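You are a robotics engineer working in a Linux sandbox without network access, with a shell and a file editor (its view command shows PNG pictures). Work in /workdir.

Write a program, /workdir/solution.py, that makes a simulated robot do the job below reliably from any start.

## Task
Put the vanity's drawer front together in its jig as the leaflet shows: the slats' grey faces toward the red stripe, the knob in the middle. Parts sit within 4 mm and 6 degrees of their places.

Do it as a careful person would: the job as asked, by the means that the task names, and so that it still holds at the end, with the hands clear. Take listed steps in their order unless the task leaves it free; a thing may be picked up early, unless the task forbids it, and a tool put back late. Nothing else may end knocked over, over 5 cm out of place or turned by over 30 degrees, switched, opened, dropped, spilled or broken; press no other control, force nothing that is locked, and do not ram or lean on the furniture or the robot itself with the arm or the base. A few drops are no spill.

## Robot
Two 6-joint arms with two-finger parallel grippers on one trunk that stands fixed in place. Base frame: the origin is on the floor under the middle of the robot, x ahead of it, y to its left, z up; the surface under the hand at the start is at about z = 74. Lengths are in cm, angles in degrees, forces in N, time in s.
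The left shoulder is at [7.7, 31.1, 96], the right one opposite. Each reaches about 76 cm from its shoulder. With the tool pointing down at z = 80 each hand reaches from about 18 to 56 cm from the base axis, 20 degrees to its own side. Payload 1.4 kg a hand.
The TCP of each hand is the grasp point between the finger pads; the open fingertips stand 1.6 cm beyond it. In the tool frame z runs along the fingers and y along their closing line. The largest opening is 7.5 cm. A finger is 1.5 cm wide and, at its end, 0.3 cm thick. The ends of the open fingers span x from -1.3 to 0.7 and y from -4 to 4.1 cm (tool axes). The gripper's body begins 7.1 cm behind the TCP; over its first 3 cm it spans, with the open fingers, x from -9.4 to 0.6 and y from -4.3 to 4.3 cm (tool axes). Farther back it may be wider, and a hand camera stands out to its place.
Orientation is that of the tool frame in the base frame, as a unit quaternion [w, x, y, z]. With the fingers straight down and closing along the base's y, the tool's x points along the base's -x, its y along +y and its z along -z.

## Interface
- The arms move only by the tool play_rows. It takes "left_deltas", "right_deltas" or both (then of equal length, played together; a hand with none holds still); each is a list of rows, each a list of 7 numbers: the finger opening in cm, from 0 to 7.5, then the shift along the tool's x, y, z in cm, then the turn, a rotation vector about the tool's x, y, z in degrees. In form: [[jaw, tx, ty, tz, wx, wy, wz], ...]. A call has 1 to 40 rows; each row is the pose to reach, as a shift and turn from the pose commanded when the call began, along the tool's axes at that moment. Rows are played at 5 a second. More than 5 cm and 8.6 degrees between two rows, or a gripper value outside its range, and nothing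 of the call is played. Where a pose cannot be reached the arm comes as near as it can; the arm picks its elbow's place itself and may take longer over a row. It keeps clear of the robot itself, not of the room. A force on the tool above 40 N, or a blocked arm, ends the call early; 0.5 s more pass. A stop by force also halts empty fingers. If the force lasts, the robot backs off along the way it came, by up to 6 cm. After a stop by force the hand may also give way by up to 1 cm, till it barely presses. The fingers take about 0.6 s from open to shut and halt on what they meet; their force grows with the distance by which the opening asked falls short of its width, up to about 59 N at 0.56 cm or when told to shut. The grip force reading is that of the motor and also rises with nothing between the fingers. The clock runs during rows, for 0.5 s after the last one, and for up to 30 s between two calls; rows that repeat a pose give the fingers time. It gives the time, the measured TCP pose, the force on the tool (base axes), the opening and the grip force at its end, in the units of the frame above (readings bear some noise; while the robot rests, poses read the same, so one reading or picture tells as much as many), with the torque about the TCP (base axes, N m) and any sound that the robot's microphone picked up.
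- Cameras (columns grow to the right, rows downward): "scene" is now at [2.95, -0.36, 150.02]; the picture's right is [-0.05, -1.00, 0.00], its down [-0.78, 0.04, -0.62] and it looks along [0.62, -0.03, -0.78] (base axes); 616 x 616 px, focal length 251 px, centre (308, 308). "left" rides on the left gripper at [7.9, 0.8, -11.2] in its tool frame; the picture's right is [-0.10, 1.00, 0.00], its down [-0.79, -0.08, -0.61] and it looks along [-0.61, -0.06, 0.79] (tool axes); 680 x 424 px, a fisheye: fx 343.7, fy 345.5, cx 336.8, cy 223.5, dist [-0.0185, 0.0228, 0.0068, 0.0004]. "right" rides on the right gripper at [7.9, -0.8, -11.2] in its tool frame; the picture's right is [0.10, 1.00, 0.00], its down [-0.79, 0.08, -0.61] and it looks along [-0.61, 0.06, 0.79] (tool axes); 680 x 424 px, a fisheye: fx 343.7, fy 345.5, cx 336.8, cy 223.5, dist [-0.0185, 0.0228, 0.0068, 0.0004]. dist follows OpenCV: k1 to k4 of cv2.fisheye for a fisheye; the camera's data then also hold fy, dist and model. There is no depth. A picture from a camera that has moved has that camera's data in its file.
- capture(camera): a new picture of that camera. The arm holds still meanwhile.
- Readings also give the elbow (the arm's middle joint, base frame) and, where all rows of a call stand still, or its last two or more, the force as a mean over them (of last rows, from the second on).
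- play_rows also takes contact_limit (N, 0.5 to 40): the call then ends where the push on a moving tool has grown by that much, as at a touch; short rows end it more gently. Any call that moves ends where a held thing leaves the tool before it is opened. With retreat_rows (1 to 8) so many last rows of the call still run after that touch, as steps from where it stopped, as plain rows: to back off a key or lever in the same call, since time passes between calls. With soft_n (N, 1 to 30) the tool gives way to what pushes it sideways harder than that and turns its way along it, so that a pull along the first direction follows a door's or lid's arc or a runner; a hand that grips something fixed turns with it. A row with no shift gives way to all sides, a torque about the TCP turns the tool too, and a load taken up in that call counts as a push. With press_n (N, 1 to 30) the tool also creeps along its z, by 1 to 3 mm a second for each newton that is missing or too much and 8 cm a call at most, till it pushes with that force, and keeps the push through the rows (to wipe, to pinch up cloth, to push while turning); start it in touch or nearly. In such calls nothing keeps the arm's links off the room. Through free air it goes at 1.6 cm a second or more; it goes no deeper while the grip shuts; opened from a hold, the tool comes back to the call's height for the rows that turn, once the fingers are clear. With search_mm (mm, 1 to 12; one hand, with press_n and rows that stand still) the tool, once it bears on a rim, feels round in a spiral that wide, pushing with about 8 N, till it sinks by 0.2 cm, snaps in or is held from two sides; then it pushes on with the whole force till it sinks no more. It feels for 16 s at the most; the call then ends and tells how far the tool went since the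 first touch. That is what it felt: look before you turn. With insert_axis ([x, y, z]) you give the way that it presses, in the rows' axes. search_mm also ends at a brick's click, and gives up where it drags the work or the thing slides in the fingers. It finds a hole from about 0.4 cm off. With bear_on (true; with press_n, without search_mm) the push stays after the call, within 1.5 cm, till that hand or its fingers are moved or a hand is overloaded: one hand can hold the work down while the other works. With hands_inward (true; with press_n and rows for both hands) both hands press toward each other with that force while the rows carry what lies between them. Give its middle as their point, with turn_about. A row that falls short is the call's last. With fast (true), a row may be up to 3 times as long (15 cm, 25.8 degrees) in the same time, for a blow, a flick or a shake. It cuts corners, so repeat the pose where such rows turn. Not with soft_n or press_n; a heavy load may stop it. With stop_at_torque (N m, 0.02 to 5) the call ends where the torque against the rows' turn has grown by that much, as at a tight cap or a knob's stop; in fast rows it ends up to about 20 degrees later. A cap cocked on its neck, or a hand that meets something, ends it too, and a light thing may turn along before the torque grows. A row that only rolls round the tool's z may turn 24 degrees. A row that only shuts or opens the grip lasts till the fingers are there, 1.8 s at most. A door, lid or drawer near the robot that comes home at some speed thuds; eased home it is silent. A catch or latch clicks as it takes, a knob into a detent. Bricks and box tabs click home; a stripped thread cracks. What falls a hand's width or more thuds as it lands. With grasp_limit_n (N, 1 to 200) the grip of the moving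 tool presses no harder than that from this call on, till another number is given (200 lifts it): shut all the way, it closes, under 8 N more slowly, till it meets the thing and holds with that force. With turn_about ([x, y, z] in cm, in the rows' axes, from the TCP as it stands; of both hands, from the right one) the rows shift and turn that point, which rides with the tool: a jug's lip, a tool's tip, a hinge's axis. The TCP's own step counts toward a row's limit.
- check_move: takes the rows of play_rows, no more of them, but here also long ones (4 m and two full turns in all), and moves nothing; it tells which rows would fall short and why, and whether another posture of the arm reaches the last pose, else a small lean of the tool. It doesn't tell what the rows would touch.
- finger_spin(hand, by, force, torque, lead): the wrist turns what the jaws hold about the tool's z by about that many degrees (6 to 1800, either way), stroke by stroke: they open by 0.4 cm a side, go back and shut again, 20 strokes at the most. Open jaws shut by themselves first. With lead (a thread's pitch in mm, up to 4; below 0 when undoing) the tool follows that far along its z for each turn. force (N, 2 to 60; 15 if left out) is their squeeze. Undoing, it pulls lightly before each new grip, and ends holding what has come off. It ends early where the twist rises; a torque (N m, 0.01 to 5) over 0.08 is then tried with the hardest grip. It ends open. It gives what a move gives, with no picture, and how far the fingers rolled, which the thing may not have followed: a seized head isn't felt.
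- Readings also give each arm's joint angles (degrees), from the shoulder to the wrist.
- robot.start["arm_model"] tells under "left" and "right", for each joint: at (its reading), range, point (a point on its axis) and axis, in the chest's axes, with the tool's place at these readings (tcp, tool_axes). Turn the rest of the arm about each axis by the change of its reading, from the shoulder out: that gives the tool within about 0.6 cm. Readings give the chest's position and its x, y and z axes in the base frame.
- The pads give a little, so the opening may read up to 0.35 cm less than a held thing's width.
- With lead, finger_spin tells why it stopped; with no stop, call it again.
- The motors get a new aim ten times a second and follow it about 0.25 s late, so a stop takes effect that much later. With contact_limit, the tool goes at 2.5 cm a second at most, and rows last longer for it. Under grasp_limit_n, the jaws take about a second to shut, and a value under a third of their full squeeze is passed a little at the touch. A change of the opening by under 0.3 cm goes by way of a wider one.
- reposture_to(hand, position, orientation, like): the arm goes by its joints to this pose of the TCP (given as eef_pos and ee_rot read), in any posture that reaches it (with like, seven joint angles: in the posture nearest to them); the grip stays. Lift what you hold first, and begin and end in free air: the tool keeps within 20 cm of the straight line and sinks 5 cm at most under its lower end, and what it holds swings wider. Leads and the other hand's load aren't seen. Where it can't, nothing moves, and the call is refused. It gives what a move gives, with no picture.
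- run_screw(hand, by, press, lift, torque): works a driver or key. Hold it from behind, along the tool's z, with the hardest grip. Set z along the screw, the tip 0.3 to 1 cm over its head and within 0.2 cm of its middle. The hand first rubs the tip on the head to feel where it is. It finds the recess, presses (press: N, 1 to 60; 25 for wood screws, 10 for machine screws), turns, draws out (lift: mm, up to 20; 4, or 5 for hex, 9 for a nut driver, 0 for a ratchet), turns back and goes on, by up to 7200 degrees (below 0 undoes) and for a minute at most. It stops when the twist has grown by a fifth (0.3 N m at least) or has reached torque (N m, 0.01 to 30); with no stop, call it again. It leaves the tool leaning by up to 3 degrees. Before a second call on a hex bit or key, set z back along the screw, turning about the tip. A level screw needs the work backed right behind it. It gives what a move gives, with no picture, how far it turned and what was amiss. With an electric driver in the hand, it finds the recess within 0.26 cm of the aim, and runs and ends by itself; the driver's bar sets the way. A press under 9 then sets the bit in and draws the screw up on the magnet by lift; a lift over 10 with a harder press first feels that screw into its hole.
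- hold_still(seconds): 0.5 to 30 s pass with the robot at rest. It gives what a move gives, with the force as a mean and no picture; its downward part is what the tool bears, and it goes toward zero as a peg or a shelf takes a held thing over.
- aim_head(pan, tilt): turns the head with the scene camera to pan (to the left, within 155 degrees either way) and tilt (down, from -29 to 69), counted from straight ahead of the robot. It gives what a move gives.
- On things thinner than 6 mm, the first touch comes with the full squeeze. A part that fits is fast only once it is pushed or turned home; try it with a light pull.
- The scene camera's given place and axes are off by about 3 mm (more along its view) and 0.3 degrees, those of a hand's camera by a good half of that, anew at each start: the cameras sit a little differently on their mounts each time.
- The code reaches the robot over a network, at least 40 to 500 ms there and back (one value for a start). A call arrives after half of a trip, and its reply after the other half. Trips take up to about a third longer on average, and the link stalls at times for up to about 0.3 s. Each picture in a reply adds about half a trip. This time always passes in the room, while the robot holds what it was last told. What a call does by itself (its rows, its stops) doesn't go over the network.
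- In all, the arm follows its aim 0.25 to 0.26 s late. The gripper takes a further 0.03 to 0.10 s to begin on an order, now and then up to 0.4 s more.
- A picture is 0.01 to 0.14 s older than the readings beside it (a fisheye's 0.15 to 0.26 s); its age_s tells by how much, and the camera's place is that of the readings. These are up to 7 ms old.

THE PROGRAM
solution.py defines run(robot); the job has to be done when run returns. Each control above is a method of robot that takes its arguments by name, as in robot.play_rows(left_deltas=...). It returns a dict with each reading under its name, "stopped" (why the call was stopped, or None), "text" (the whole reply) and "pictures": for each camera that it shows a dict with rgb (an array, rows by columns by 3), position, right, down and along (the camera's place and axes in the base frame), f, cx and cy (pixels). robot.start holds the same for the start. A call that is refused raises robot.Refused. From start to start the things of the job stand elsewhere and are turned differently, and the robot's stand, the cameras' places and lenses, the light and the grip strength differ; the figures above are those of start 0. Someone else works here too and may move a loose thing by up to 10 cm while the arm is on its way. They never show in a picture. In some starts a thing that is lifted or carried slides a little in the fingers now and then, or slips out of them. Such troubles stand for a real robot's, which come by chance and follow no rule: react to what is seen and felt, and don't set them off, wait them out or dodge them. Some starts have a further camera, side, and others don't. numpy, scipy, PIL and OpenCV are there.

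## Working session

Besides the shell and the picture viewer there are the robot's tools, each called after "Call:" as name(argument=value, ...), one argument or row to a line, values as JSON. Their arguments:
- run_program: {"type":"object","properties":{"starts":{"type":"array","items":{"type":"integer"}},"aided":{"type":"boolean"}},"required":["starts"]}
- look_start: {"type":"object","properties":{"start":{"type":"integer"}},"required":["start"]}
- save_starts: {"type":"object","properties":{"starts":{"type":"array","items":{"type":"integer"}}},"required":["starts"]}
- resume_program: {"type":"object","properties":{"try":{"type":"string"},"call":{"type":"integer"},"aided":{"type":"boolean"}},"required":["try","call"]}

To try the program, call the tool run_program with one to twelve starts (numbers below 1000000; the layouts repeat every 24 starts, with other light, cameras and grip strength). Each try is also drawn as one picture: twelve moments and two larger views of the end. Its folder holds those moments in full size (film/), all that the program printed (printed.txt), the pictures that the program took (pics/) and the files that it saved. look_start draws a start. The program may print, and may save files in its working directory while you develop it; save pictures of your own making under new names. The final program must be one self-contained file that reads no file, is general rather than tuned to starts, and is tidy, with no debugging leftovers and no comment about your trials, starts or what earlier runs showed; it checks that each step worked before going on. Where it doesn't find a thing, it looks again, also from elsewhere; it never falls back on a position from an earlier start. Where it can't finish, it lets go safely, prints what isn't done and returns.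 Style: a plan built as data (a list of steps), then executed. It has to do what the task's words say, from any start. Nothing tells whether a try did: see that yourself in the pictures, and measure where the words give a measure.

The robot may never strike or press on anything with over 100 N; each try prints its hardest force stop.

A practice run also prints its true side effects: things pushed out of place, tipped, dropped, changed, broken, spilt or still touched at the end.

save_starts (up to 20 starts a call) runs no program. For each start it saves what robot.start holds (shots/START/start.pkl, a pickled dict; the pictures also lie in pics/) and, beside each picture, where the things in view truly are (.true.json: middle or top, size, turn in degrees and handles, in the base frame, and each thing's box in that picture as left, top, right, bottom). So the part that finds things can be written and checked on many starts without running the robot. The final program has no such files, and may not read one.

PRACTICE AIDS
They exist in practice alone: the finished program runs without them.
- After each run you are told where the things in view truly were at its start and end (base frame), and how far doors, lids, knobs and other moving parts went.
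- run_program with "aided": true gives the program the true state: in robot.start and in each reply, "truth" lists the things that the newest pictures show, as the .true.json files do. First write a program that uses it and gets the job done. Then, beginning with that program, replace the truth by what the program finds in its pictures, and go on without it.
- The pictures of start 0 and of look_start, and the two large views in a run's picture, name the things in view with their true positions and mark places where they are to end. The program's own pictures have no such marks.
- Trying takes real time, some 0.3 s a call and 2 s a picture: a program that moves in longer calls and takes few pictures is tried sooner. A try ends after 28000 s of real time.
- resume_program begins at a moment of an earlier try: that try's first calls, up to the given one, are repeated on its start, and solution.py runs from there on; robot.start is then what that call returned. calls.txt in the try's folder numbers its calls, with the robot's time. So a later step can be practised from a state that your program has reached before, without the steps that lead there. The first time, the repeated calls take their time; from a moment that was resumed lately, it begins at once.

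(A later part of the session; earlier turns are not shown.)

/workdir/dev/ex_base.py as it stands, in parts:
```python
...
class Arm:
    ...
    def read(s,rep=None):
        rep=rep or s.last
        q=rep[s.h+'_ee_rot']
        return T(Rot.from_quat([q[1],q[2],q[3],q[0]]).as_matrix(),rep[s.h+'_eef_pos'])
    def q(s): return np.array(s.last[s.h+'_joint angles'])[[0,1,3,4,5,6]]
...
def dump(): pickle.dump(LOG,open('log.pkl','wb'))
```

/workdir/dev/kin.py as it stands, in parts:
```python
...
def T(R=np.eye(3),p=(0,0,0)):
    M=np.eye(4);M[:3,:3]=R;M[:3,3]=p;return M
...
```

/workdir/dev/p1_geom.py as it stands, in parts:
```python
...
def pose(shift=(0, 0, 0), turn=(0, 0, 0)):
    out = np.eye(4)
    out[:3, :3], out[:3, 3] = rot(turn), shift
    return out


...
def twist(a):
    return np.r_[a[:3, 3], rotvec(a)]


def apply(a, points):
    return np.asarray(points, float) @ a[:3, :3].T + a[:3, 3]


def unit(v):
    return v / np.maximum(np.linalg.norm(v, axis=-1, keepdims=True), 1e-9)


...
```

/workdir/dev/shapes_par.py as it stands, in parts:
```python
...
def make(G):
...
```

View /workdir/v/a.png

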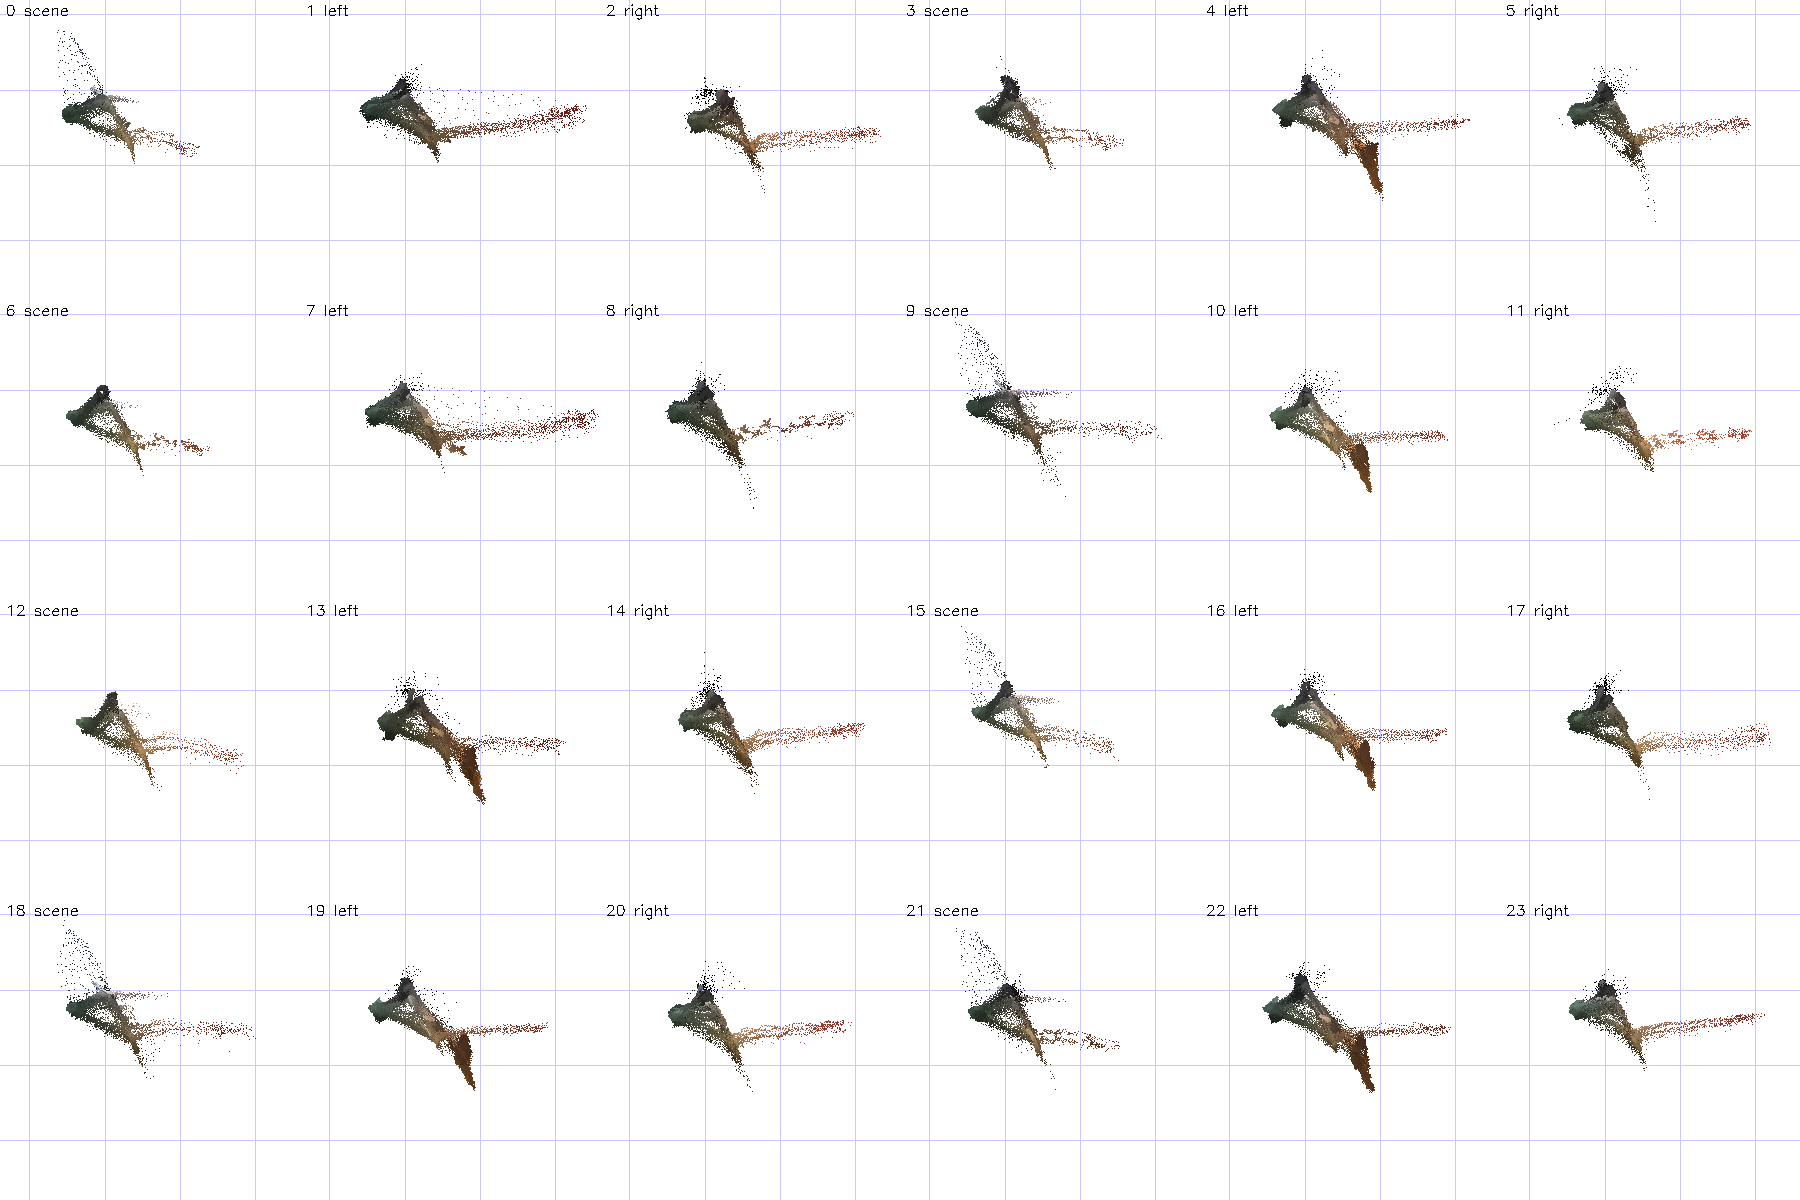

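```bash
cd /workdir; cat > dev/p2_view.py <<'EOF'


# ---------------------------------------------------------------- pictures

TABLE_Z = 74.0
# log(R/G), log(B/G) of each material and their spread, with the table's green as the reference
TINTS = {TABLE: (-0.19, -0.13, 0.05), WOOD: (0.22, -0.42, 0.085), RED: (0.85, -0.25, 0.2), GREY: (0.04, -0.07, 0.05)}


class Thing:
    """A pose relative to a parent, with a shape if it can be seen."""

    def __init__(self, shape=None, local=np.eye(4), parent=None, name=""):
        self.shape, self.local, self.parent, self.name = shape, local.copy(), parent, name

    @property
    def world(self):
        return self.local if self.parent is None else self.parent.world @ self.local

    def lineage(self):
        return [self] + (self.parent.lineage() if self.parent else [])

    def attach(self, parent):
        self.local, self.parent = self.world if parent is None else inv(parent.world) @ self.world, parent


def camera_pose(picture):
    out = pose(picture["position"])
    axes = np.array([picture["right"], picture["down"], picture["along"]], float).T
    out[:3, :3] = Rotation.from_matrix(axes).as_matrix()
    return out


class View:
    """A picture, its lens, and for each pixel how likely each material is."""

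    def __init__(self, picture, camera=None, blinds=()):
        self.camera, self.blinds = camera or Thing(local=camera_pose(picture)), list(blinds)
        self.focal = np.array([picture["f"], picture.get("fy", picture["f"])])
        self.centre = np.array([picture["cx"], picture["cy"]]) - 0.5
        self.dist = picture.get("dist")
        self.rgb = np.asarray(picture["rgb"], np.float32)
        self.size = np.array(self.rgb.shape[1::-1])
        logs = np.log(cv2.GaussianBlur(self.rgb, (0, 0), 0.7) + 4)
        tint = logs[..., [0, 2]] - logs[..., [1]]
        green = (tint[..., 0] < -0.09) & (tint[..., 1] < -0.02) & (logs[..., 1] > 3.4)
        self.table_level = np.median(logs[green, 1]) if green.sum() > 2000 else 4.1
        if green.sum() > 2000:
            tint -= np.clip(np.median(tint[green], axis=0) - TINTS[TABLE][:2], -0.12, 0.12).astype(np.float32)
        self.level = logs[..., 1] - self.table_level
        odds = np.zeros(self.rgb.shape[:2] + (5,), np.float32)
        for paint, (red, blue, spread) in TINTS.items():
            odds[..., paint] = (1 + ((tint - np.float32([red, blue])) ** 2).sum(2) / spread ** 2 / 4) ** -3
        odds /= odds.sum(2, keepdims=True) + 1e-4
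        odds[..., GREY] *= np.clip((self.level + 0.35) / 0.3, 0.1, 1)
        odds[..., DARK] = np.clip((0.35 - self.level) / 0.4, 0.05, 1)
        self.odds = odds

    def bend(self, angle):
        return angle * (1 + sum(k * angle ** (2 * i + 2) for i, k in enumerate(self.dist)))

    def pixels(self, points):
        """Where points of the base frame show in the picture."""
        local = apply(inv(self.camera.world), points)
        if self.dist is None:
            return local[..., :2] / np.maximum(local[..., 2:], 0.1) * self.focal + self.centre
        off_axis = np.linalg.norm(local[..., :2], axis=-1, keepdims=True) + 1e-9
        angle = np.minimum(np.arctan2(off_axis, local[..., 2:]), 1.5)
        return local[..., :2] / off_axis * self.bend(angle) * self.focal + self.centre

    def rays(self, pixels):
        flat = (np.asarray(pixels, float) - self.centre) / self.focal
        local = np.c_[flat, np.ones(len(flat))]
        if self.dist is not None:
            radius = np.linalg.norm(flat, axis=1) + 1e-9
            angle = np.interp(radius, self.bend(np.linspace(0, 1.5, 300)), np.linspace(0, 1.5, 300))
            local = np.c_[flat * (np.sin(angle) / radius)[:, None], np.cos(angle)]
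        return unit(local) @ self.camera.world[:3, :3].T

    def inside(self, pixels, margin=3):
        return ((pixels > margin) & (pixels < self.size - 1 - margin)).all(-1)

    def cast(self, pixels, things):
        """What the model puts at these pixels: distance, material, normal and index of the thing."""
        origin, rays = self.camera.world[:3, 3], self.rays(pixels)
        reach = np.where(rays[:, 2] < -0.01, (TABLE_Z - origin[2]) / np.minimum(rays[:, 2], -0.01), 1e4) + 1.0
        paint, normal, owner = np.full(len(rays), TABLE), np.tile([0, 0, 1.0], (len(rays), 1)), np.full(len(rays), -1)
        for index, thing in enumerate(list(things) + self.blinds):
            at = thing.world
            run, face = thing.shape.cast(apply(inv(at), origin), rays @ at[:3, :3])
            hit = run < reach
            reach[hit], paint[hit], owner[hit] = run[hit], thing.shape.paints[face[hit]], index
            normal[hit] = thing.shape.planes[face[hit], :3] @ at[:3, :3].T
        return reach, paint, normal, owner


def sample(image, pixels):
    flat = pixels.reshape(len(pixels), -1, 2).astype(np.float32)
    layers = [cv2.remap(np.ascontiguousarray(image[..., i:i + 4]), flat, None, cv2.INTER_LINEAR,
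                        borderMode=cv2.BORDER_REPLICATE).reshape(*pixels.shape[:-1], -1)
              for i in range(0, image.shape[2], 4)]
    return np.concatenate(layers, axis=-1)


# ---------------------------------------------------------------- fitting shapes to pictures


class Edges:
    """The edge segments that a view should show, and the steps in colour found near each."""

    PEAKS = 4

    def __init__(self, view, things, fitted, radius):
        self.view, origin = view, view.camera.world[:3, 3]
        ends, owner, source = [], [], []
        for index, thing in enumerate(things):
            if thing in fitted:
                shape = thing.shape
                facing = np.einsum("nkd,nd->nk", shape.normals, apply(inv(thing.world), origin) - shape.ends[:, 0]) > 0
                sharp = np.einsum("nd,nd->n", shape.normals[:, 0], shape.normals[:, 1]) < 0.5
                shown = np.flatnonzero((facing.sum(1) == 1) | (facing.all(1) & sharp))
                ends.append(apply(thing.world, shape.ends[shown]))
                owner += [index] * len(shown)
                source += list(shown)
        ends, owner, source = np.vstack(ends), np.array(owner, int), np.array(source, int)
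        tips, points = view.pixels(ends), ends.mean(1)
        middle, span = view.pixels(points), tips[:, 1] - tips[:, 0]
        normal = unit(span[:, ::-1] * (1, -1))
        keep = view.inside(middle, 5) & (np.linalg.norm(span, axis=1) > 1.2)
        points, owner, source, middle, span, normal = (a[keep] for a in (points, owner, source, middle, span, normal))

        offsets = (-4, -1, 1, 4)
        reach, paint, facet, _ = (a.reshape(len(offsets), len(points), *a.shape[1:]) for a in view.cast(
            np.vstack([middle + k * normal for k in offsets]), things))
        own = np.linalg.norm(points - origin, axis=1)
        slack = 0.25 + 4 * own / view.focal[0]
        keep = (reach[1:3].max(0) > own - 0.5 * slack) & (np.abs(reach[1:3] - own).min(0) < 1.5 * slack)
        keep &= (reach[1:3].min(0) > own - 3 * slack) & (paint.max(0) < METAL)
        same, apart = paint[1] == paint[2], np.abs(reach[1] - reach[2]) > 2 * slack
        keep &= ~same | apart | ((facet[1] * facet[2]).sum(1) < 0.75)
        self.points, self.owner, self.source = points[keep], owner[keep], source[keep]
        self.middle, self.normal, self.paint = middle[keep], normal[keep], paint[1:3, keep]
        self.trust = np.where(same[keep], 0.15, np.where((self.paint == DARK).any(0), 0.4, 1.0))
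        self.trust *= np.minimum(1, np.linalg.norm(span[keep], axis=1) / 8)
        self.shift, self.strength = np.zeros((2, len(self.points), self.PEAKS))
        if len(self.points):
            self._search(span[keep], radius)

    def _search(self, span, radius):
        steps = np.arange(-radius - 3, radius + 3.1, 0.5)
        grid = (self.middle[:, None, None] + steps[None, :, None, None] * self.normal[:, None, None]
                + np.linspace(-0.4, 0.4, 6)[None, None, :, None] * span[:, None, None])
        colour, odds = sample(self.view.rgb, grid).mean(2), sample(self.view.odds, grid).mean(2)
        rows = np.arange(len(grid))
        change = colour[:, 8:-4] - colour[:, 4:-8]
        light = change.mean(2)
        step = np.sqrt(light ** 2 + 3 * ((change - light[..., None]) ** 2).sum(2)) / (colour[:, 6:-6].mean(2) + 30)
        match = 1.0
        for side, (near, far) in enumerate(((slice(2, -10), slice(-12)), (slice(10, -2), slice(12, None)))):
            paint, other = self.paint[side], self.paint[1 - side]
            there = np.maximum(odds[rows, near, paint], odds[rows, far, paint])
            backdrop = 0.35 - 0.15 * odds[rows, far, other]
            match = match * np.maximum(0.04 + there, np.where(paint == TABLE, 1, 0)[:, None] * backdrop)
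        left, here, right = step[:, :-2], step[:, 1:-1], step[:, 2:]
        score = np.where((here >= left) & (here > right), (match * step ** 2 / (step ** 2 + 0.09 ** 2))[:, 1:-1], 0)
        exact = steps[7:-7] + 0.25 * (left - right) / np.minimum(left - 2 * here + right, -1e-9)
        best = np.argsort(-score, axis=1)[:, :self.PEAKS]
        self.strength = np.take_along_axis(score, best, 1)
        self.shift = np.where(self.strength > 0, np.take_along_axis(exact, best, 1), 0)

    def slopes(self, things, free):
        """Pixels that each segment moves across itself for each component of each free twist."""
        nudge = 0.02 * np.eye(3)
        across = np.stack([((self.view.pixels(self.points + d) - self.middle) * self.normal).sum(1) for d in nudge], 1)
        across /= 0.02
        out = []
        for thing in free:
            carried = np.array([thing in other.lineage() for other in things], float)[self.owner]
            sign = carried - (thing in self.view.camera.lineage())
            local = across @ thing.world[:3, :3] * sign[:, None]
            out += [local, np.radians(np.cross(apply(inv(thing.world), self.points), local))]
        return np.hstack(out)

    def support(self, index):
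        """The share of a thing's edges that the picture bears out, and how much edge there is to judge by."""
        mine = self.owner == index
        found = ((np.abs(self.shift) < 1.6) & (self.strength > 0.1)).any(1)
        return (self.trust * found)[mine].sum() / max(self.trust[mine].sum(), 1e-6), self.trust[mine].sum()


def fit(views, things, free, fitted=None, radii=(8, 4, 3), priors=None):
    """Moves the free things, each within its spread (six numbers), till their edges lie on those of the views."""
    fitted = things if fitted is None else fitted
    priors = {thing: (priors or {}).get(thing, thing.local.copy()) for thing in free}
    spread = np.concatenate([np.maximum(s, 1e-4) for s in free.values()])
    dice = np.random.default_rng(0)
    for radius in radii:
        edges = [Edges(view, things, fitted, radius) for view in views]
        slopes = np.vstack([e.slopes(things, free) for e in edges]) * spread
        shift, strength, trust = (np.concatenate([getattr(e, key) for e in edges]) for key in ("shift", "strength", "trust"))
        drift = np.concatenate([twist(inv(priors[thing]) @ thing.local) for thing in free]) / spread

        def weigh(moves, blur):
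            return strength * np.exp(-0.5 * ((shift - (moves @ slopes.T)[..., None]) / blur) ** 2)

        def merit(moves, blur):
            return (trust * np.log(0.05 + weigh(moves, blur).sum(-1))).sum(-1) - 0.5 * ((moves + drift) ** 2).sum(-1)

        def settle(move, blurs):
            for blur in blurs:
                share = weigh(move, blur)
                share /= 0.05 + share.sum(1, keepdims=True)
                weight = trust / blur ** 2
                normal = slopes.T @ (slopes * (weight * share.sum(1))[:, None]) + np.eye(len(spread))
                move = np.linalg.solve(normal, slopes.T @ (weight * (share * shift).sum(1)) - drift)
            return move

        moves = [settle(np.zeros(len(spread)), np.geomspace(radius / 2, 0.8, 8))]
        if radius > 4:
            moves.append(settle(np.zeros(len(spread)), (1.5, 1.2, 1, 0.8, 0.8)))
            narrow = np.linalg.cholesky(np.linalg.inv(
                slopes.T @ slopes / max(len(slopes), 1) * len(spread) / (0.6 * radius) ** 2 + np.eye(len(spread))))
            trials = dice.standard_normal((300, len(spread))) @ narrow.T
            moves += [settle(move, (2.5, 2, 1.6, 1.2, 1, 0.8)) for move in trials[np.argsort(-merit(trials, 2.5))[:10]]]
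        move = moves[int(np.argmax(merit(np.array(moves), 0.9)))]
        for thing, step in zip(free, (move * spread).reshape(-1, 6)):
            thing.local = thing.local @ pose(step[:3], step[3:])
    edges = [Edges(view, things, fitted, 3) for view in views]
    support = {}
    for index, thing in enumerate(things):
        share, amount = np.array([e.support(index) for e in edges]).T
        support[thing] = float(share @ amount / (amount.sum() + 1.0))
    return support
EOF
cat > dev/dbg.py <<'EOF'
def overlay(view,things,scale=2,crop=None,fitted=None,gain=1.4,flip=True):
    im=cv2.resize(np.clip(view.rgb*gain,0,255).astype(np.uint8),None,fx=scale,fy=scale,interpolation=cv2.INTER_CUBIC)
    e=Edges(view,things,fitted or things,3)
    ok=((np.abs(e.shift)<1.6)&(e.strength>.1)).any(1)
    for m,n,o in zip(e.middle,e.normal,ok):
        t=np.array([-n[1],n[0]])*(2.0 if view.dist is not None else 1)
        a=((m-t+.5)*scale-.5)*16;b=((m+t+.5)*scale-.5)*16
        cv2.line(im,tuple(a.astype(int)),tuple(b.astype(int)),(0,255,255) if o else (255,0,255),1,cv2.LINE_AA,4)
    if crop: im=im[crop[1]*scale:crop[3]*scale,crop[0]*scale:crop[2]*scale]
    if flip and view.dist is not None: im=im[::-1,::-1]
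    return np.ascontiguousarray(im)
def tile(ims,out,cols=2):
    h=max(i.shape[0] for i in ims);w=max(i.shape[1] for i in ims)
    W=np.zeros((h*((len(ims)+cols-1)//cols),w*cols,3),np.uint8)
    for k,i in enumerate(ims): W[k//cols*h:k//cols*h+i.shape[0],k%cols*w:k%cols*w+i.shape[1]]=i
    cv2.imwrite(out,W[...,::-1])
def from_truth(t):
    c=np.array(t['centre'],float);h=t['yaw']+90
    kind={'drawer stile':'stile','plain slat':'slat','knob slat':'knob','grooved rail':'rail','slotted strip':'strip'}.get(t['name'])
    P=pose(c,(0,0,h))
    if kind=='knob': P=P@pose((1.4,0,0.1),(0,-t['tilt'],0))
    if kind=='strip': P=P@pose((0,0,-1.3))
    if kind=='rail': P[2,3]=76.25
    return kind,P
np.set_printoptions(precision=2,suppress=True,linewidth=200)
EOF
cat > /tmp/c1.py <<'EOF'
for f in ('p1_geom','p2_view','shapes_par','dbg'): exec(open(f'dev/{f}.py').read())
import pickle,json,time
L=pickle.load(open('runs/005_start0/log.pkl','rb'))
S=make(G)
tr=json.load(open('shots/0/pics/000_scene.true.json'))['things']
things=[]
for t in tr:
    k,P=from_truth(t);things.append(Thing(S[k],P,name=k))
jig=Thing(S['jig'],pose((46.5,-3.5,74),(0,0,0)),name='jig');things.append(jig)
v=View(L[0][2]['pictures']['scene'])
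t0=time.time()
print(fit([v],things,{v.camera:[.3]*3+[.3]*3,jig:[2,2,0,0,0,3]},radii=(8,5,3)).values(),twist(jig.local),time.time()-t0)
ims=[overlay(v,things,4,(170,270,450,400))]
for i in (1,8,11):
    v=View(L[i][2]['pictures']['left']);c0=v.camera.local.copy()
    t0=time.time()
    print(fit([v],things,{v.camera:[.5]*3+[2]*3},radii=(20,10,5,3)).values(),twist(inv(c0)@v.camera.local),time.time()-t0)
    ims.append(overlay(v,things,2,(100,0,660,330)))
tile(ims,'v/a.png')
EOF
python3 /tmp/c1.py
```

```text
dict_values([0.8469109092240366, 0.838013869764777, 0.8472565173157485, 0.7738308233341215, 0.8329541494679938, 0.8469635941662522, 0.7840277650636904, 0.9582398382191165, 0.8749835937216727, 0.9444537746622568, 0.9731400139082284]) [47.89 -4.95 74.   -0.    0.    0.14] 0.4059762954711914
dict_values([0.8754782380844057, 0.9395516016941716, 0.917528178284863, 0.925934493439896, 0.0, 0.8057758643977382, 0.5213993025349978, 0.9719119621696867, 0.8525546713870402, 0.6224067873675725, 0.5732702291187718]) [ 0.86 -0.04  0.7   0.75 -1.32  3.42] 0.5608541965484619
dict_values([0.0, 0.0, 0.0, 0.0, 0.0, 0.0, 0.0, 0.00484530863526885, 0.0, 0.019557856068587325, 0.7780461163933331]) [-0.52 -0.46  1.03  1.83  1.14  5.12] 0.5085835456848145
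dict_values([0.8973865476134596, 0.9406025956771911, 0.8374764050206773, 0.8514283894690583, 0.7501734197602671, 0.8715353265379194, 0.890758165967775, 0.7181768916282384, 0.8252473609980382, 0.6625405493639119, 0.6125343190913931]) [ 0.62  0.13  0.31  0.94 -2.17  2.93] 0.5649600028991699
```

View /workdir/v/a.png

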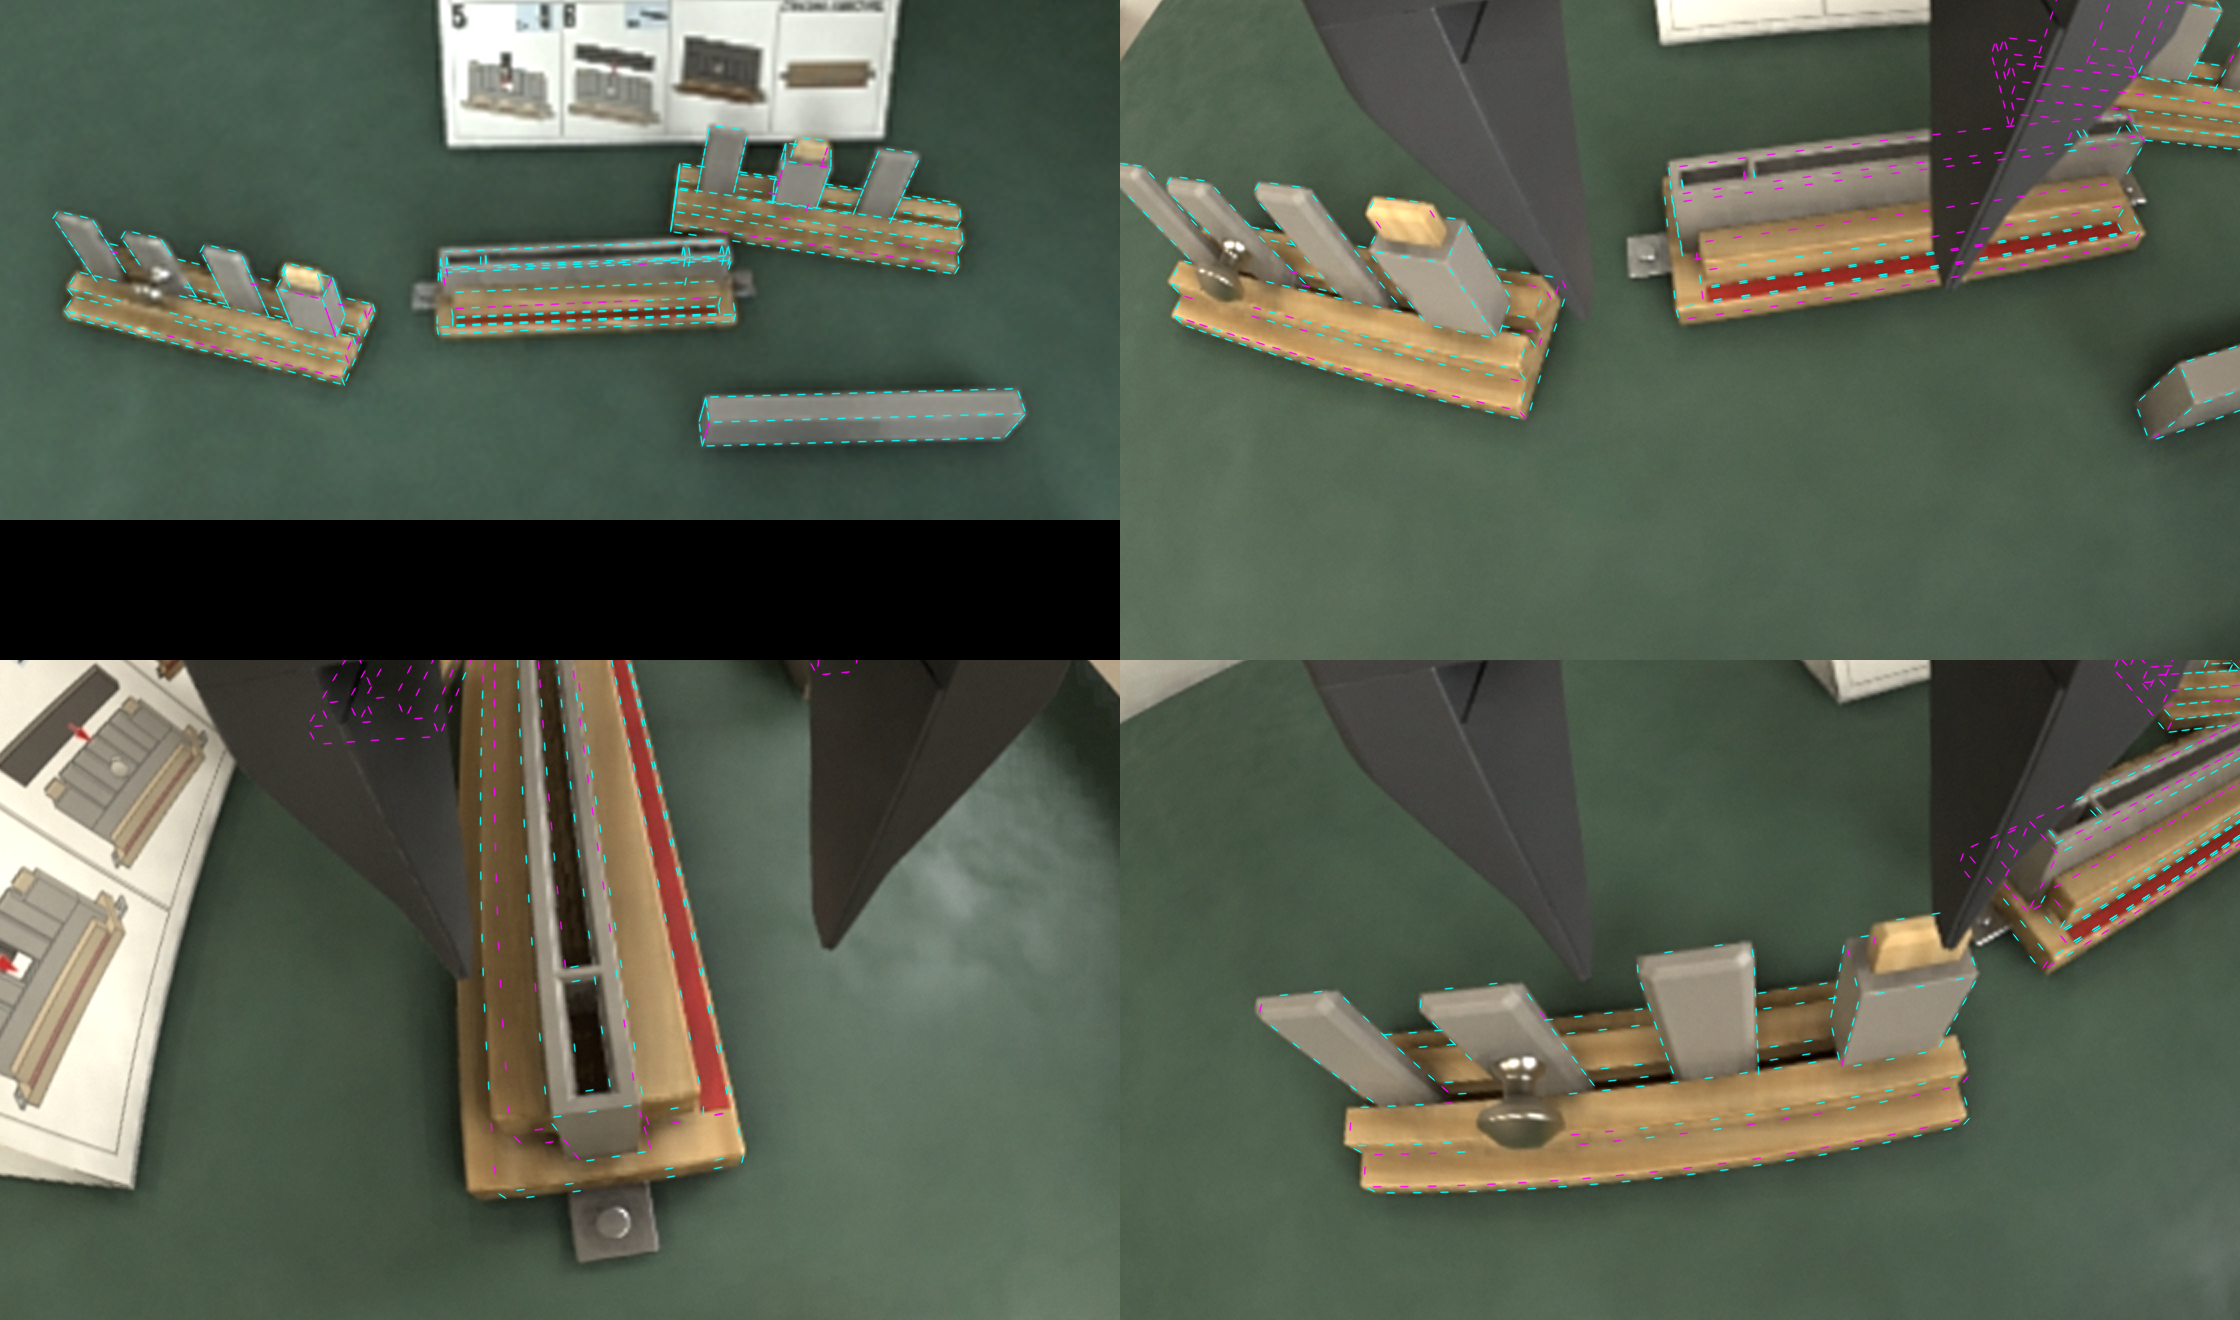

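```bash
cd /workdir; cat > dev/calib.py <<'EOF'
for f in ('p1_geom','p2_view','shapes_par','dbg'): exec(open(f'dev/{f}.py').read())
import pickle,json,time
L=pickle.load(open('runs/005_start0/log.pkl','rb'))[:-19]+pickle.load(open('runs/005_start0/log.pkl','rb'))[-10:]
L=[l for l in L if l[0]!='step']
L4=pickle.load(open('runs/004_start0/log.pkl','rb'))
L+=L4[2:9]+L4[-7:]
G.update(bx=4,bx2=4,cx1=2.9,sx0=3.0,sx1=3.9)
try: G.update(json.load(open('dev/G.json')))
except Exception: pass
S=make(G)
tr=json.load(open('shots/0/pics/000_scene.true.json'))['things']
things=[]
for t in tr:
    k,P=from_truth(t);things.append(Thing(S[k],P,name=k))
jig=Thing(S['jig'],pose((48.3,-4.95,74),(0,0,0)),name='jig');things.append(jig)
mask={}
for c in('left','right'):
    m=np.percentile([l[2]['pictures'][c]['rgb'].max(2) for l in L if l[1]==c],85,axis=0)
    sd=np.percentile([np.abs(l[2]['pictures'][c]['rgb'][...,1].astype(float)-l[2]['pictures'][c]['rgb'][...,0]) for l in L if l[1]==c],85,axis=0)
    m=((m<95)&(sd<6)).astype(np.uint8);m[:160]=0;m[390:,190:520]=1
    mask[c]=cv2.dilate(cv2.morphologyEx(m,cv2.MORPH_CLOSE,np.ones((9,9))),np.ones((7,7)))
class MV(View):
    def inside(s,p,margin=3):
        ok=View.inside(s,p,margin);q=np.clip(p.astype(int),0,s.size-1)
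        return ok&(s.mask[q[...,1],q[...,0]]==0)
V=[]
for tag,c,r in L:
    if c=='scene': continue
    v=MV(r['pictures'][c]);v.mask=mask[c];v.c0=v.camera.local.copy();v.r=r;v.c=c
    s=fit([v],things,{v.camera:[.5]*3+[2]*3},radii=(24,10,5))
    print(len(V),c,np.array(list(s.values())),twist(inv(v.c0)@v.camera.local))
    V.append(v)
keys=[k for k in G if k not in ()]
free={v.camera:[1]*3+[3]*3 for v in V}
for t in things: free[t]=[.1,.1,.0,.0,.0,.5] if t.name in('strip','rail') else [1,1,0,0,0,1] if t.name=='jig' else [.1,.1,.02,.3,1,.5]
pri={t:t.local.copy() for t in free}
sp=np.concatenate([np.maximum(s,1e-4) for s in free.values()])
for it in range(7):
    S=make(G)
    for t in things: t.shape=S[t.name]
    dS=[]
    for k in keys:
        S2=make({**G,k:G[k]+.0021})
        d={}
        for n in S:
            m0=S[n].ends.mean(1);m1=S2[n].ends.mean(1)
            if m0.shape!=m1.shape or np.abs(m0-m1).max()>.01: print('topology',k,n);d[n]=m0*0
            else: d[n]=(m1-m0)/.0021
        dS.append(d)
    Js=[];sh=[];st=[];tw=[]
    for v in V:
        e=Edges(v,things,things,[6,5,4,3,3,3,3][it])
        J=e.slopes(things,free)*sp
        ac=np.stack([((v.pixels(e.points+d)-e.middle)*e.normal).sum(1) for d in .02*np.eye(3)],1)/.02
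        Jp=np.zeros((len(J),len(keys)))
        for i,t in enumerate(things):
            m=e.owner==i
            for j in range(len(keys)): Jp[m,j]=((dS[j][t.name][e.source[m]]@t.world[:3,:3].T)*ac[m]).sum(1)
        Js.append(np.c_[J,Jp*.2]);sh.append(e.shift);st.append(e.strength);tw.append(e.trust)
    J=np.vstack(Js);sh=np.vstack(sh);st=np.vstack(st);tw=np.concatenate(tw)
    dr=np.r_[np.concatenate([twist(inv(pri[t])@t.local) for t in free])/sp,np.zeros(len(keys))]
    x=np.zeros(J.shape[1])
    for b in ((3,2,1.5,1.2,1) if it<2 else (1.5,1,.8,.8)):
        w=st*np.exp(-.5*((sh-(J@x)[:,None])/b)**2);w/=.05+w.sum(1,keepdims=True)
        H=J.T@(J*(tw*w.sum(1)/b**2)[:,None])+np.eye(len(x))
        x=np.linalg.solve(H,J.T@(tw*(w*sh).sum(1)/b**2)-dr)
    for t,s in zip(free,(x[:len(sp)]*sp).reshape(-1,6)): t.local=t.local@pose(s[:3],s[3:])
    for k,d in zip(keys,x[len(sp):]*.2): G[k]=float(G[k]+d)
    G['leadz']=max(G['leadz'],.05);G['lead']=max(G['lead'],.03)
    print(it,np.sqrt((w*(sh-(J@x)[:,None])**2).sum()/w.sum()),{k:round(G[k],3) for k in keys})
print(dict(zip(keys,(np.sqrt(np.diag(np.linalg.inv(H)))[len(sp):]*.2).round(3).tolist())))
json.dump(G,open('dev/G.json','w'))
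for t in things: print(t.name,twist(t.local),twist(inv(pri[t])@t.local))
for i,v in enumerate(V): print(i,v.c,v.r[v.c+'_joint angles'],twist(inv(v.c0)@v.camera.local))
pickle.dump([(v.c,v.r,v.c0,v.camera.local) for v in V],open('dev/cams.pkl','wb'))
S=make(G)
for t in things: t.shape=S[t.name]
tile([overlay(V[1],things,3,(0,0,370,200)),overlay(V[7],things,3,(200,0,570,240)),overlay(V[12],things,3,(240,0,610,220)),overlay(V[-13],things,3,(100,100,470,340))],'v/a.png')
EOF
time python3 dev/calib.py
```

```text
0 left [0.88 0.94 0.92 0.93 0.   0.81 0.82 0.97 0.86 0.96 0.8 ] [ 0.85 -0.1   0.71  0.65 -1.29  3.43]
1 left [0.51 0.75 0.   0.   0.18 0.   0.58 0.   0.89 0.82 0.9 ] [ 0.68  0.03  0.49  1.18 -1.5   3.85]
2 left [0.6  0.   0.   0.   0.74 0.   0.5  0.   0.   0.93 0.77] [ 0.43 -0.22  0.4   1.15 -1.3   4.5 ]
3 left [0.   0.   0.   0.   0.81 0.   0.87 0.   0.   0.95 0.82] [ 0.83 -0.32  0.61  1.35 -1.77  4.44]
4 left [0.   0.   0.   0.   0.   0.86 0.92 0.83 0.   0.94 0.86] [ 1.34 -0.15  0.71  1.98 -2.93  3.24]
5 left [0.   0.   0.   0.   0.51 0.87 0.87 0.81 0.   0.94 0.87] [ 1.44 -0.33  0.49  1.98 -2.98  2.46]
6 left [0.   0.   0.   0.   0.   0.33 0.   0.46 0.   0.78 0.94] [ 1.49 -0.88  0.15  1.23 -3.51  1.26]
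7 left [0.   0.   0.   0.   0.   0.   0.   0.   0.   0.68 0.97] [ 1.52 -0.45  0.68  1.23 -3.6   1.78]
8 left [0.62 0.   0.   0.   0.58 0.25 0.23 0.08 0.52 0.62 0.88] [ 1.41  0.04  0.68  1.48 -3.8   0.64]
9 left [0.82 0.84 0.   0.   0.67 0.   0.85 0.97 0.84 0.92 0.76] [ 0.86  0.05  0.44  1.56 -1.66  2.98]
10 left [0.89 0.94 0.84 0.85 0.85 0.93 0.94 0.54 0.83 0.89 0.78] [ 0.62  0.14  0.32  0.95 -2.15  2.86]
11 left [0.87 0.87 0.93 0.79 0.8  0.87 0.89 0.55 0.81 0.71 0.74] [ 0.93  0.14  0.38  1.07 -1.92  2.83]
12 left [0.87 0.88 0.91 0.56 0.92 0.75 0.88 0.   0.65 0.9  0.71] [ 0.92 -0.3   0.47  1.15 -2.33  3.16]
13 left [0.76 0.86 0.86 0.6  0.78 0.57 0.75 0.   0.81 0.9  0.65] [ 0.82 -0.39  0.41  1.46 -2.95  3.07]
14 left [0.8  0.73 0.94 0.92 0.61 0.61 0.88 0.   0.89 0.87 0.83] [ 0.53 -0.14  0.53  0.86 -2.79  2.38]
15 left [0.8  0.49 0.78 0.85 0.81 0.67 0.94 0.   0.88 0.87 0.87] [ 0.72  0.14  0.42  0.64 -2.48  2.34]
16 left [0.8  0.57 0.91 0.57 0.93 0.76 0.83 0.64 0.9  0.92 0.73] [ 0.61  0.15  0.53  0.66 -2.77  2.06]
17 left [0.58 0.7  0.73 0.35 0.   0.   0.   0.38 0.8  0.   0.91] [ 0.76 -0.97 -0.06 -0.79 -2.42  1.75]
18 left [0.79 0.71 0.   0.14 0.   0.   0.   0.04 0.7  0.   0.83] [ 0.55 -0.12  0.41  0.69 -2.06  1.74]
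19 left [0.62 0.62 0.58 0.18 0.79 0.35 0.87 0.68 0.82 0.88 0.45] [ 1.02 -0.34  0.65 -0.56 -3.03  2.07]
20 left [0.83 0.45 0.64 0.5  0.   0.61 0.37 0.96 0.92 0.38 0.7 ] [ 0.75  0.13  0.46  0.9  -2.64  2.49]
21 left [0.5  0.43 0.82 0.58 0.   0.   0.   0.   0.97 0.   0.  ] [ 0.61 -0.03  0.45  0.81 -1.78  3.66]
22 left [0.   0.64 0.9  0.74 0.   0.   0.   0.   0.83 0.   0.  ] [ 0.7  -0.23  0.43  0.66 -1.72  3.68]
23 right [0.93 0.82 0.88 0.87 0.   0.94 0.66 0.98 0.92 0.96 0.85] [-0.48 -0.27  0.14 -0.6   0.46 -0.47]
24 right [0.65 0.   0.   0.   0.87 0.6  0.74 0.   0.94 0.79 0.88] [-0.73 -0.08  0.41 -0.21  1.24 -0.46]
25 right [0.   0.   0.   0.   0.73 0.73 0.86 0.   0.25 0.97 0.88] [-0.21 -0.11  0.11  0.22 -0.26 -1.01]
26 right [0.   0.   0.   0.   0.87 0.   0.   0.   0.86 0.82 0.95] [-0.81 -0.4   0.08 -0.38  0.65 -0.73]
27 right [0.91 0.07 0.5  0.58 0.   0.   0.   0.   0.81 0.   0.91] [-0.51 -1.05 -0.55 -1.26  0.29 -1.16]
28 right [0.52 0.   0.   0.   0.   0.   0.   0.82 0.44 0.41 0.91] [-0.99  0.01  0.11 -0.2   1.12 -0.12]
29 right [0.   0.   0.   0.   0.72 0.76 0.89 0.   0.   0.96 0.87] [-0.21  0.   -0.08  0.11  0.11 -0.76]
30 right [0.   0.   0.   0.   0.88 0.88 0.82 0.   0.   0.95 0.74] [-0.34 -0.05 -0.2  -0.19 -0.05 -0.57]
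31 right [0.   0.05 0.75 0.74 0.76 0.   0.49 0.04 0.83 0.65 0.78] [-0.09 -0.71  0.58 -0.98 -0.29 -1.51]
32 right [0.89 0.89 0.56 0.58 0.42 0.88 0.86 0.19 0.91 0.91 0.82] [-0.34 -0.13  0.24 -0.52  0.61 -0.6 ]
33 left [0.83 0.78 0.   0.29 0.   0.82 0.88 0.87 0.9  0.95 0.74] [ 0.85 -0.22  0.8   0.05 -1.31  3.44]
34 left [0.85 0.53 0.   0.   0.42 0.88 0.82 0.77 0.85 0.96 0.75] [ 0.88 -0.16  0.65  0.8  -1.31  3.7 ]
35 left [0.84 0.91 0.   0.67 0.51 0.14 0.87 0.   0.83 0.89 0.73] [ 0.64 -0.16  0.64  0.59 -1.09  3.52]
36 left [0.86 0.78 0.   0.71 0.5  0.74 0.67 0.91 0.88 0.88 0.64] [ 1.2  -0.44  0.78  1.2  -1.95  4.4 ]
37 left [0.58 0.94 0.   0.78 0.33 0.79 0.64 0.43 0.82 0.81 0.63] [ 1.27 -1.38  0.7  -0.55 -2.51  5.29]
38 left [0.   0.   0.   0.   0.   0.5  0.   0.58 0.   0.84 0.95] [ 1.77 -0.51  0.48  0.96 -4.21  1.19]
39 left [0.   0.   0.   0.   0.   0.33 0.   0.57 0.   0.92 0.88] [ 1.4  -0.59  0.44  1.01 -3.67  1.52]
40 right [0.78 0.   0.   0.   0.78 0.67 0.9  0.98 0.93 0.97 0.75] [-0.24 -0.06  0.11 -0.39  0.38 -0.58]
41 right [0.   0.   0.   0.   0.7  0.67 0.87 0.97 0.   0.95 0.54] [-0.25 -0.11  0.07 -0.45  0.07 -1.28]
42 right [0.7  0.   0.   0.41 0.81 0.64 0.65 0.85 0.91 0.95 0.48] [-0.29 -0.16  0.09 -0.18 -0.23 -2.13]
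43 right [0.   0.   0.   0.   0.87 0.93 0.88 0.   0.   0.98 0.91] [-0.24 -0.2  -0.18 -0.45 -0.   -0.54]
44 right [0.   0.   0.   0.   0.81 0.74 0.87 0.   0.   0.98 0.89] [-0.12  0.01 -0.01  0.05  0.1  -0.53]
45 right [0.73 0.   0.   0.   0.66 0.   0.   0.22 0.78 0.76 0.97] [-0.87 -0.44  0.23 -0.47  0.67 -0.38]
46 right [0.85 0.   0.33 0.43 0.67 0.   0.   0.15 0.73 0.75 0.93] [-0.68 -0.23  0.37 -0.34  0.66 -0.71]
0 0.69792264378421 {'bx': 3.995, 'bx2': 4.042, 'by': 12.505, 'bz': 1.443, 'cx0': 1.047, 'cx1': 2.858, 'cy': 11.038, 'cz': 3.154, 'sx0': 2.96, 'sx1': 3.81, 'sy': 10.994, 'rz': 5.946, 'gw': 0.394, 'lead': 0.099, 'leadz': 0.151, 'gy': 8.125, 'my0': 8.558, 'my1': 11.447, 'sbz': 1.205, 'sx_0': 0.45, 'sx_1': 2.006, 'ssy': 12.551, 'bev': 0.146, 'tw': 2.854, 'tt': 0.852, 'tbev': 0.135, 'body': 2.992, 'sw': 3.227, 'st': 0.765, 'stw': 3.805, 'stt': 1.963, 'rt': 1.02}
1 0.6785388303495806 {'bx': 4.005, 'bx2': 4.046, 'by': 12.505, 'bz': 1.432, 'cx0': 1.061, 'cx1': 2.85, 'cy': 10.972, 'cz': 3.193, 'sx0': 2.95, 'sx1': 3.797, 'sy': 10.99, 'rz': 5.956, 'gw': 0.397, 'lead': 0.101, 'leadz': 0.128, 'gy': 8.125, 'my0': 8.559, 'my1': 11.461, 'sbz': 1.199, 'sx_0': 0.449, 'sx_1': 1.999, 'ssy': 12.551, 'bev': 0.154, 'tw': 2.868, 'tt': 0.879, 'tbev': 0.156, 'body': 2.996, 'sw': 3.224, 'st': 0.782, 'stw': 3.804, 'stt': 1.966, 'rt': 1.019}
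2 0.5814005283475078 {'bx': 4.006, 'bx2': 4.047, 'by': 12.507, 'bz': 1.43, 'cx0': 1.063, 'cx1': 2.855, 'cy': 10.978, 'cz': 3.188, 'sx0': 2.948, 'sx1': 3.793, 'sy': 10.991, 'rz': 5.95, 'gw': 0.395, 'lead': 0.088, 'leadz': 0.138, 'gy': 8.127, 'my0': 8.57, 'my1': 11.46, 'sbz': 1.196, 'sx_0': 0.45, 'sx_1': 1.994, 'ssy': 12.551, 'bev': 0.148, 'tw': 2.876, 'tt': 0.874, 'tbev': 0.153, 'body': 2.995, 'sw': 3.225, 'st': 0.774, 'stw': 3.804, 'stt': 1.963, 'rt': 1.022}
3 0.5801440714781365 {'bx': 4.004, 'bx2': 4.052, 'by': 12.507, 'bz': 1.429, 'cx0': 1.059, 'cx1': 2.859, 'cy': 10.977, 'cz': 3.187, 'sx0': 2.944, 'sx1': 3.79, 'sy': 10.991, 'rz': 5.952, 'gw': 0.398, 'lead': 0.092, 'leadz': 0.119, 'gy': 8.128, 'my0': 8.568, 'my1': 11.46, 'sbz': 1.196, 'sx_0': 0.451, 'sx_1': 1.994, 'ssy': 12.552, 'bev': 0.15, 'tw': 2.893, 'tt': 0.874, 'tbev': 0.159, 'body': 2.995, 'sw': 3.227, 'st': 0.774, 'stw': 3.804, 'stt': 1.963, 'rt': 1.023}
4 0.5817484394542044 {'bx': 4.003, 'bx2': 4.055, 'by': 12.508, 'bz': 1.428, 'cx0': 1.056, 'cx1': 2.866, 'cy': 10.976, 'cz': 3.185, 'sx0': 2.942, 'sx1': 3.788, 'sy': 10.992, 'rz': 5.954, 'gw': 0.396, 'lead': 0.084, 'leadz': 0.132, 'gy': 8.129, 'my0': 8.571, 'my1': 11.461, 'sbz': 1.197, 'sx_0': 0.451, 'sx_1': 1.994, 'ssy': 12.552, 'bev': 0.149, 'tw': 2.893, 'tt': 0.872, 'tbev': 0.158, 'body': 2.995, 'sw': 3.225, 'st': 0.774, 'stw': 3.804, 'stt': 1.963, 'rt': 1.023}
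5 0.5827113219109128 {'bx': 4.0, 'bx2': 4.06, 'by': 12.509, 'bz': 1.427, 'cx0': 1.051, 'cx1': 2.874, 'cy': 10.976, 'cz': 3.182, 'sx0': 2.937, 'sx1': 3.785, 'sy': 10.993, 'rz': 5.956, 'gw': 0.4, 'lead': 0.088, 'leadz': 0.108, 'gy': 8.131, 'my0': 8.574, 'my1': 11.46, 'sbz': 1.198, 'sx_0': 0.451, 'sx_1': 1.995, 'ssy': 12.553, 'bev': 0.149, 'tw': 2.893, 'tt': 0.872, 'tbev': 0.158, 'body': 2.995, 'sw': 3.226, 'st': 0.775, 'stw': 3.804, 'stt': 1.964, 'rt': 1.024}
6 0.5823582604696627 {'bx': 4.0, 'bx2': 4.061, 'by': 12.509, 'bz': 1.426, 'cx0': 1.049, 'cx1': 2.878, 'cy': 10.975, 'cz': 3.18, 'sx0': 2.937, 'sx1': 3.784, 'sy': 10.993, 'rz': 5.956, 'gw': 0.398, 'lead': 0.079, 'leadz': 0.125, 'gy': 8.13, 'my0': 8.573, 'my1': 11.46, 'sbz': 1.199, 'sx_0': 0.451, 'sx_1': 1.995, 'ssy': 12.554, 'bev': 0.149, 'tw': 2.891, 'tt': 0.873, 'tbev': 0.158, 'body': 2.995, 'sw': 3.226, 'st': 0.774, 'stw': 3.804, 'stt': 1.963, 'rt': 1.024}
{'bx': 0.005, 'bx2': 0.006, 'by': 0.008, 'bz': 0.006, 'cx0': 0.005, 'cx1': 0.004, 'cy': 0.014, 'cz': 0.008, 'sx0': 0.006, 'sx1': 0.004, 'sy': 0.011, 'rz': 0.007, 'gw': 0.007, 'lead': 0.014, 'leadz': 0.018, 'gy': 0.014, 'my0': 0.015, 'my1': 0.016, 'sbz': 0.008, 'sx_0': 0.005, 'sx_1': 0.005, 'ssy': 0.009, 'bev': 0.013, 'tw': 0.022, 'tt': 0.021, 'tbev': 0.02, 'body': 0.006, 'sw': 0.01, 'st': 0.014, 'stw': 0.008, 'stt': 0.008, 'rt': 0.003}
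stile [ 44.28  17.01  80.08  -0.13  -0.15 -16.95] [-0.02  0.01 -0.02 -0.1  -0.16  0.05]
slat [ 46.24  23.24  80.08   0.09  -0.41 -16.95] [ 0.03  0.05 -0.02  0.15 -0.39  0.05]
slat [ 49.89  35.39  80.1    0.25  -0.42 -16.57] [-0.03  0.08  0.    0.3  -0.38  0.43]
knob [ 47.93  29.5   80.09  -0.32  -3.1  -17.14] [-0.01  0.01 -0.01  0.14 -1.1  -0.15]
slat [ 56.51 -17.46  80.09   0.    -0.52 -13.2 ] [ 0.13 -0.04 -0.01  0.06 -0.52 -0.2 ]
slat [ 53.39 -31.15  80.09  -0.22  -0.32 -13.54] [ 0.1  -0.02 -0.01 -0.19 -0.34 -0.54]
stile [ 54.84 -24.29  80.11   0.04  -0.13 -13.22] [-0.03 -0.1   0.01  0.06 -0.13 -0.22]
rail [ 34.34 -25.24  76.25  -0.    -0.    -1.36] [-0.06 -0.04 -0.   -0.   -0.   -0.36]
strip [ 47.05  26.13  74.     0.    -0.   -16.82] [-0.09  0.11 -0.    0.   -0.    0.18]
strip [ 54.41 -26.24  74.     0.    -0.   -12.89] [ 0.02 -0.04 -0.    0.   -0.    0.11]
jig [47.95 -4.97 74.    0.    0.   -0.  ] [-0.35 -0.02  0.    0.    0.   -0.  ]Traceback (most recent call last):
  File "/workdir/dev/calib.py", line 74, in <module>
    for i,v in enumerate(V): print(i,v.c,v.r[v.c+'_joint angles'],twist(inv(v.c0)@v.camera.local))
                                         ~~~^^^^^^^^^^^^^^^^^^^^^
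KeyError: 'left_joint angles'

real	0m56.864s
user	1m12.781s
sys	0m2.848s
```

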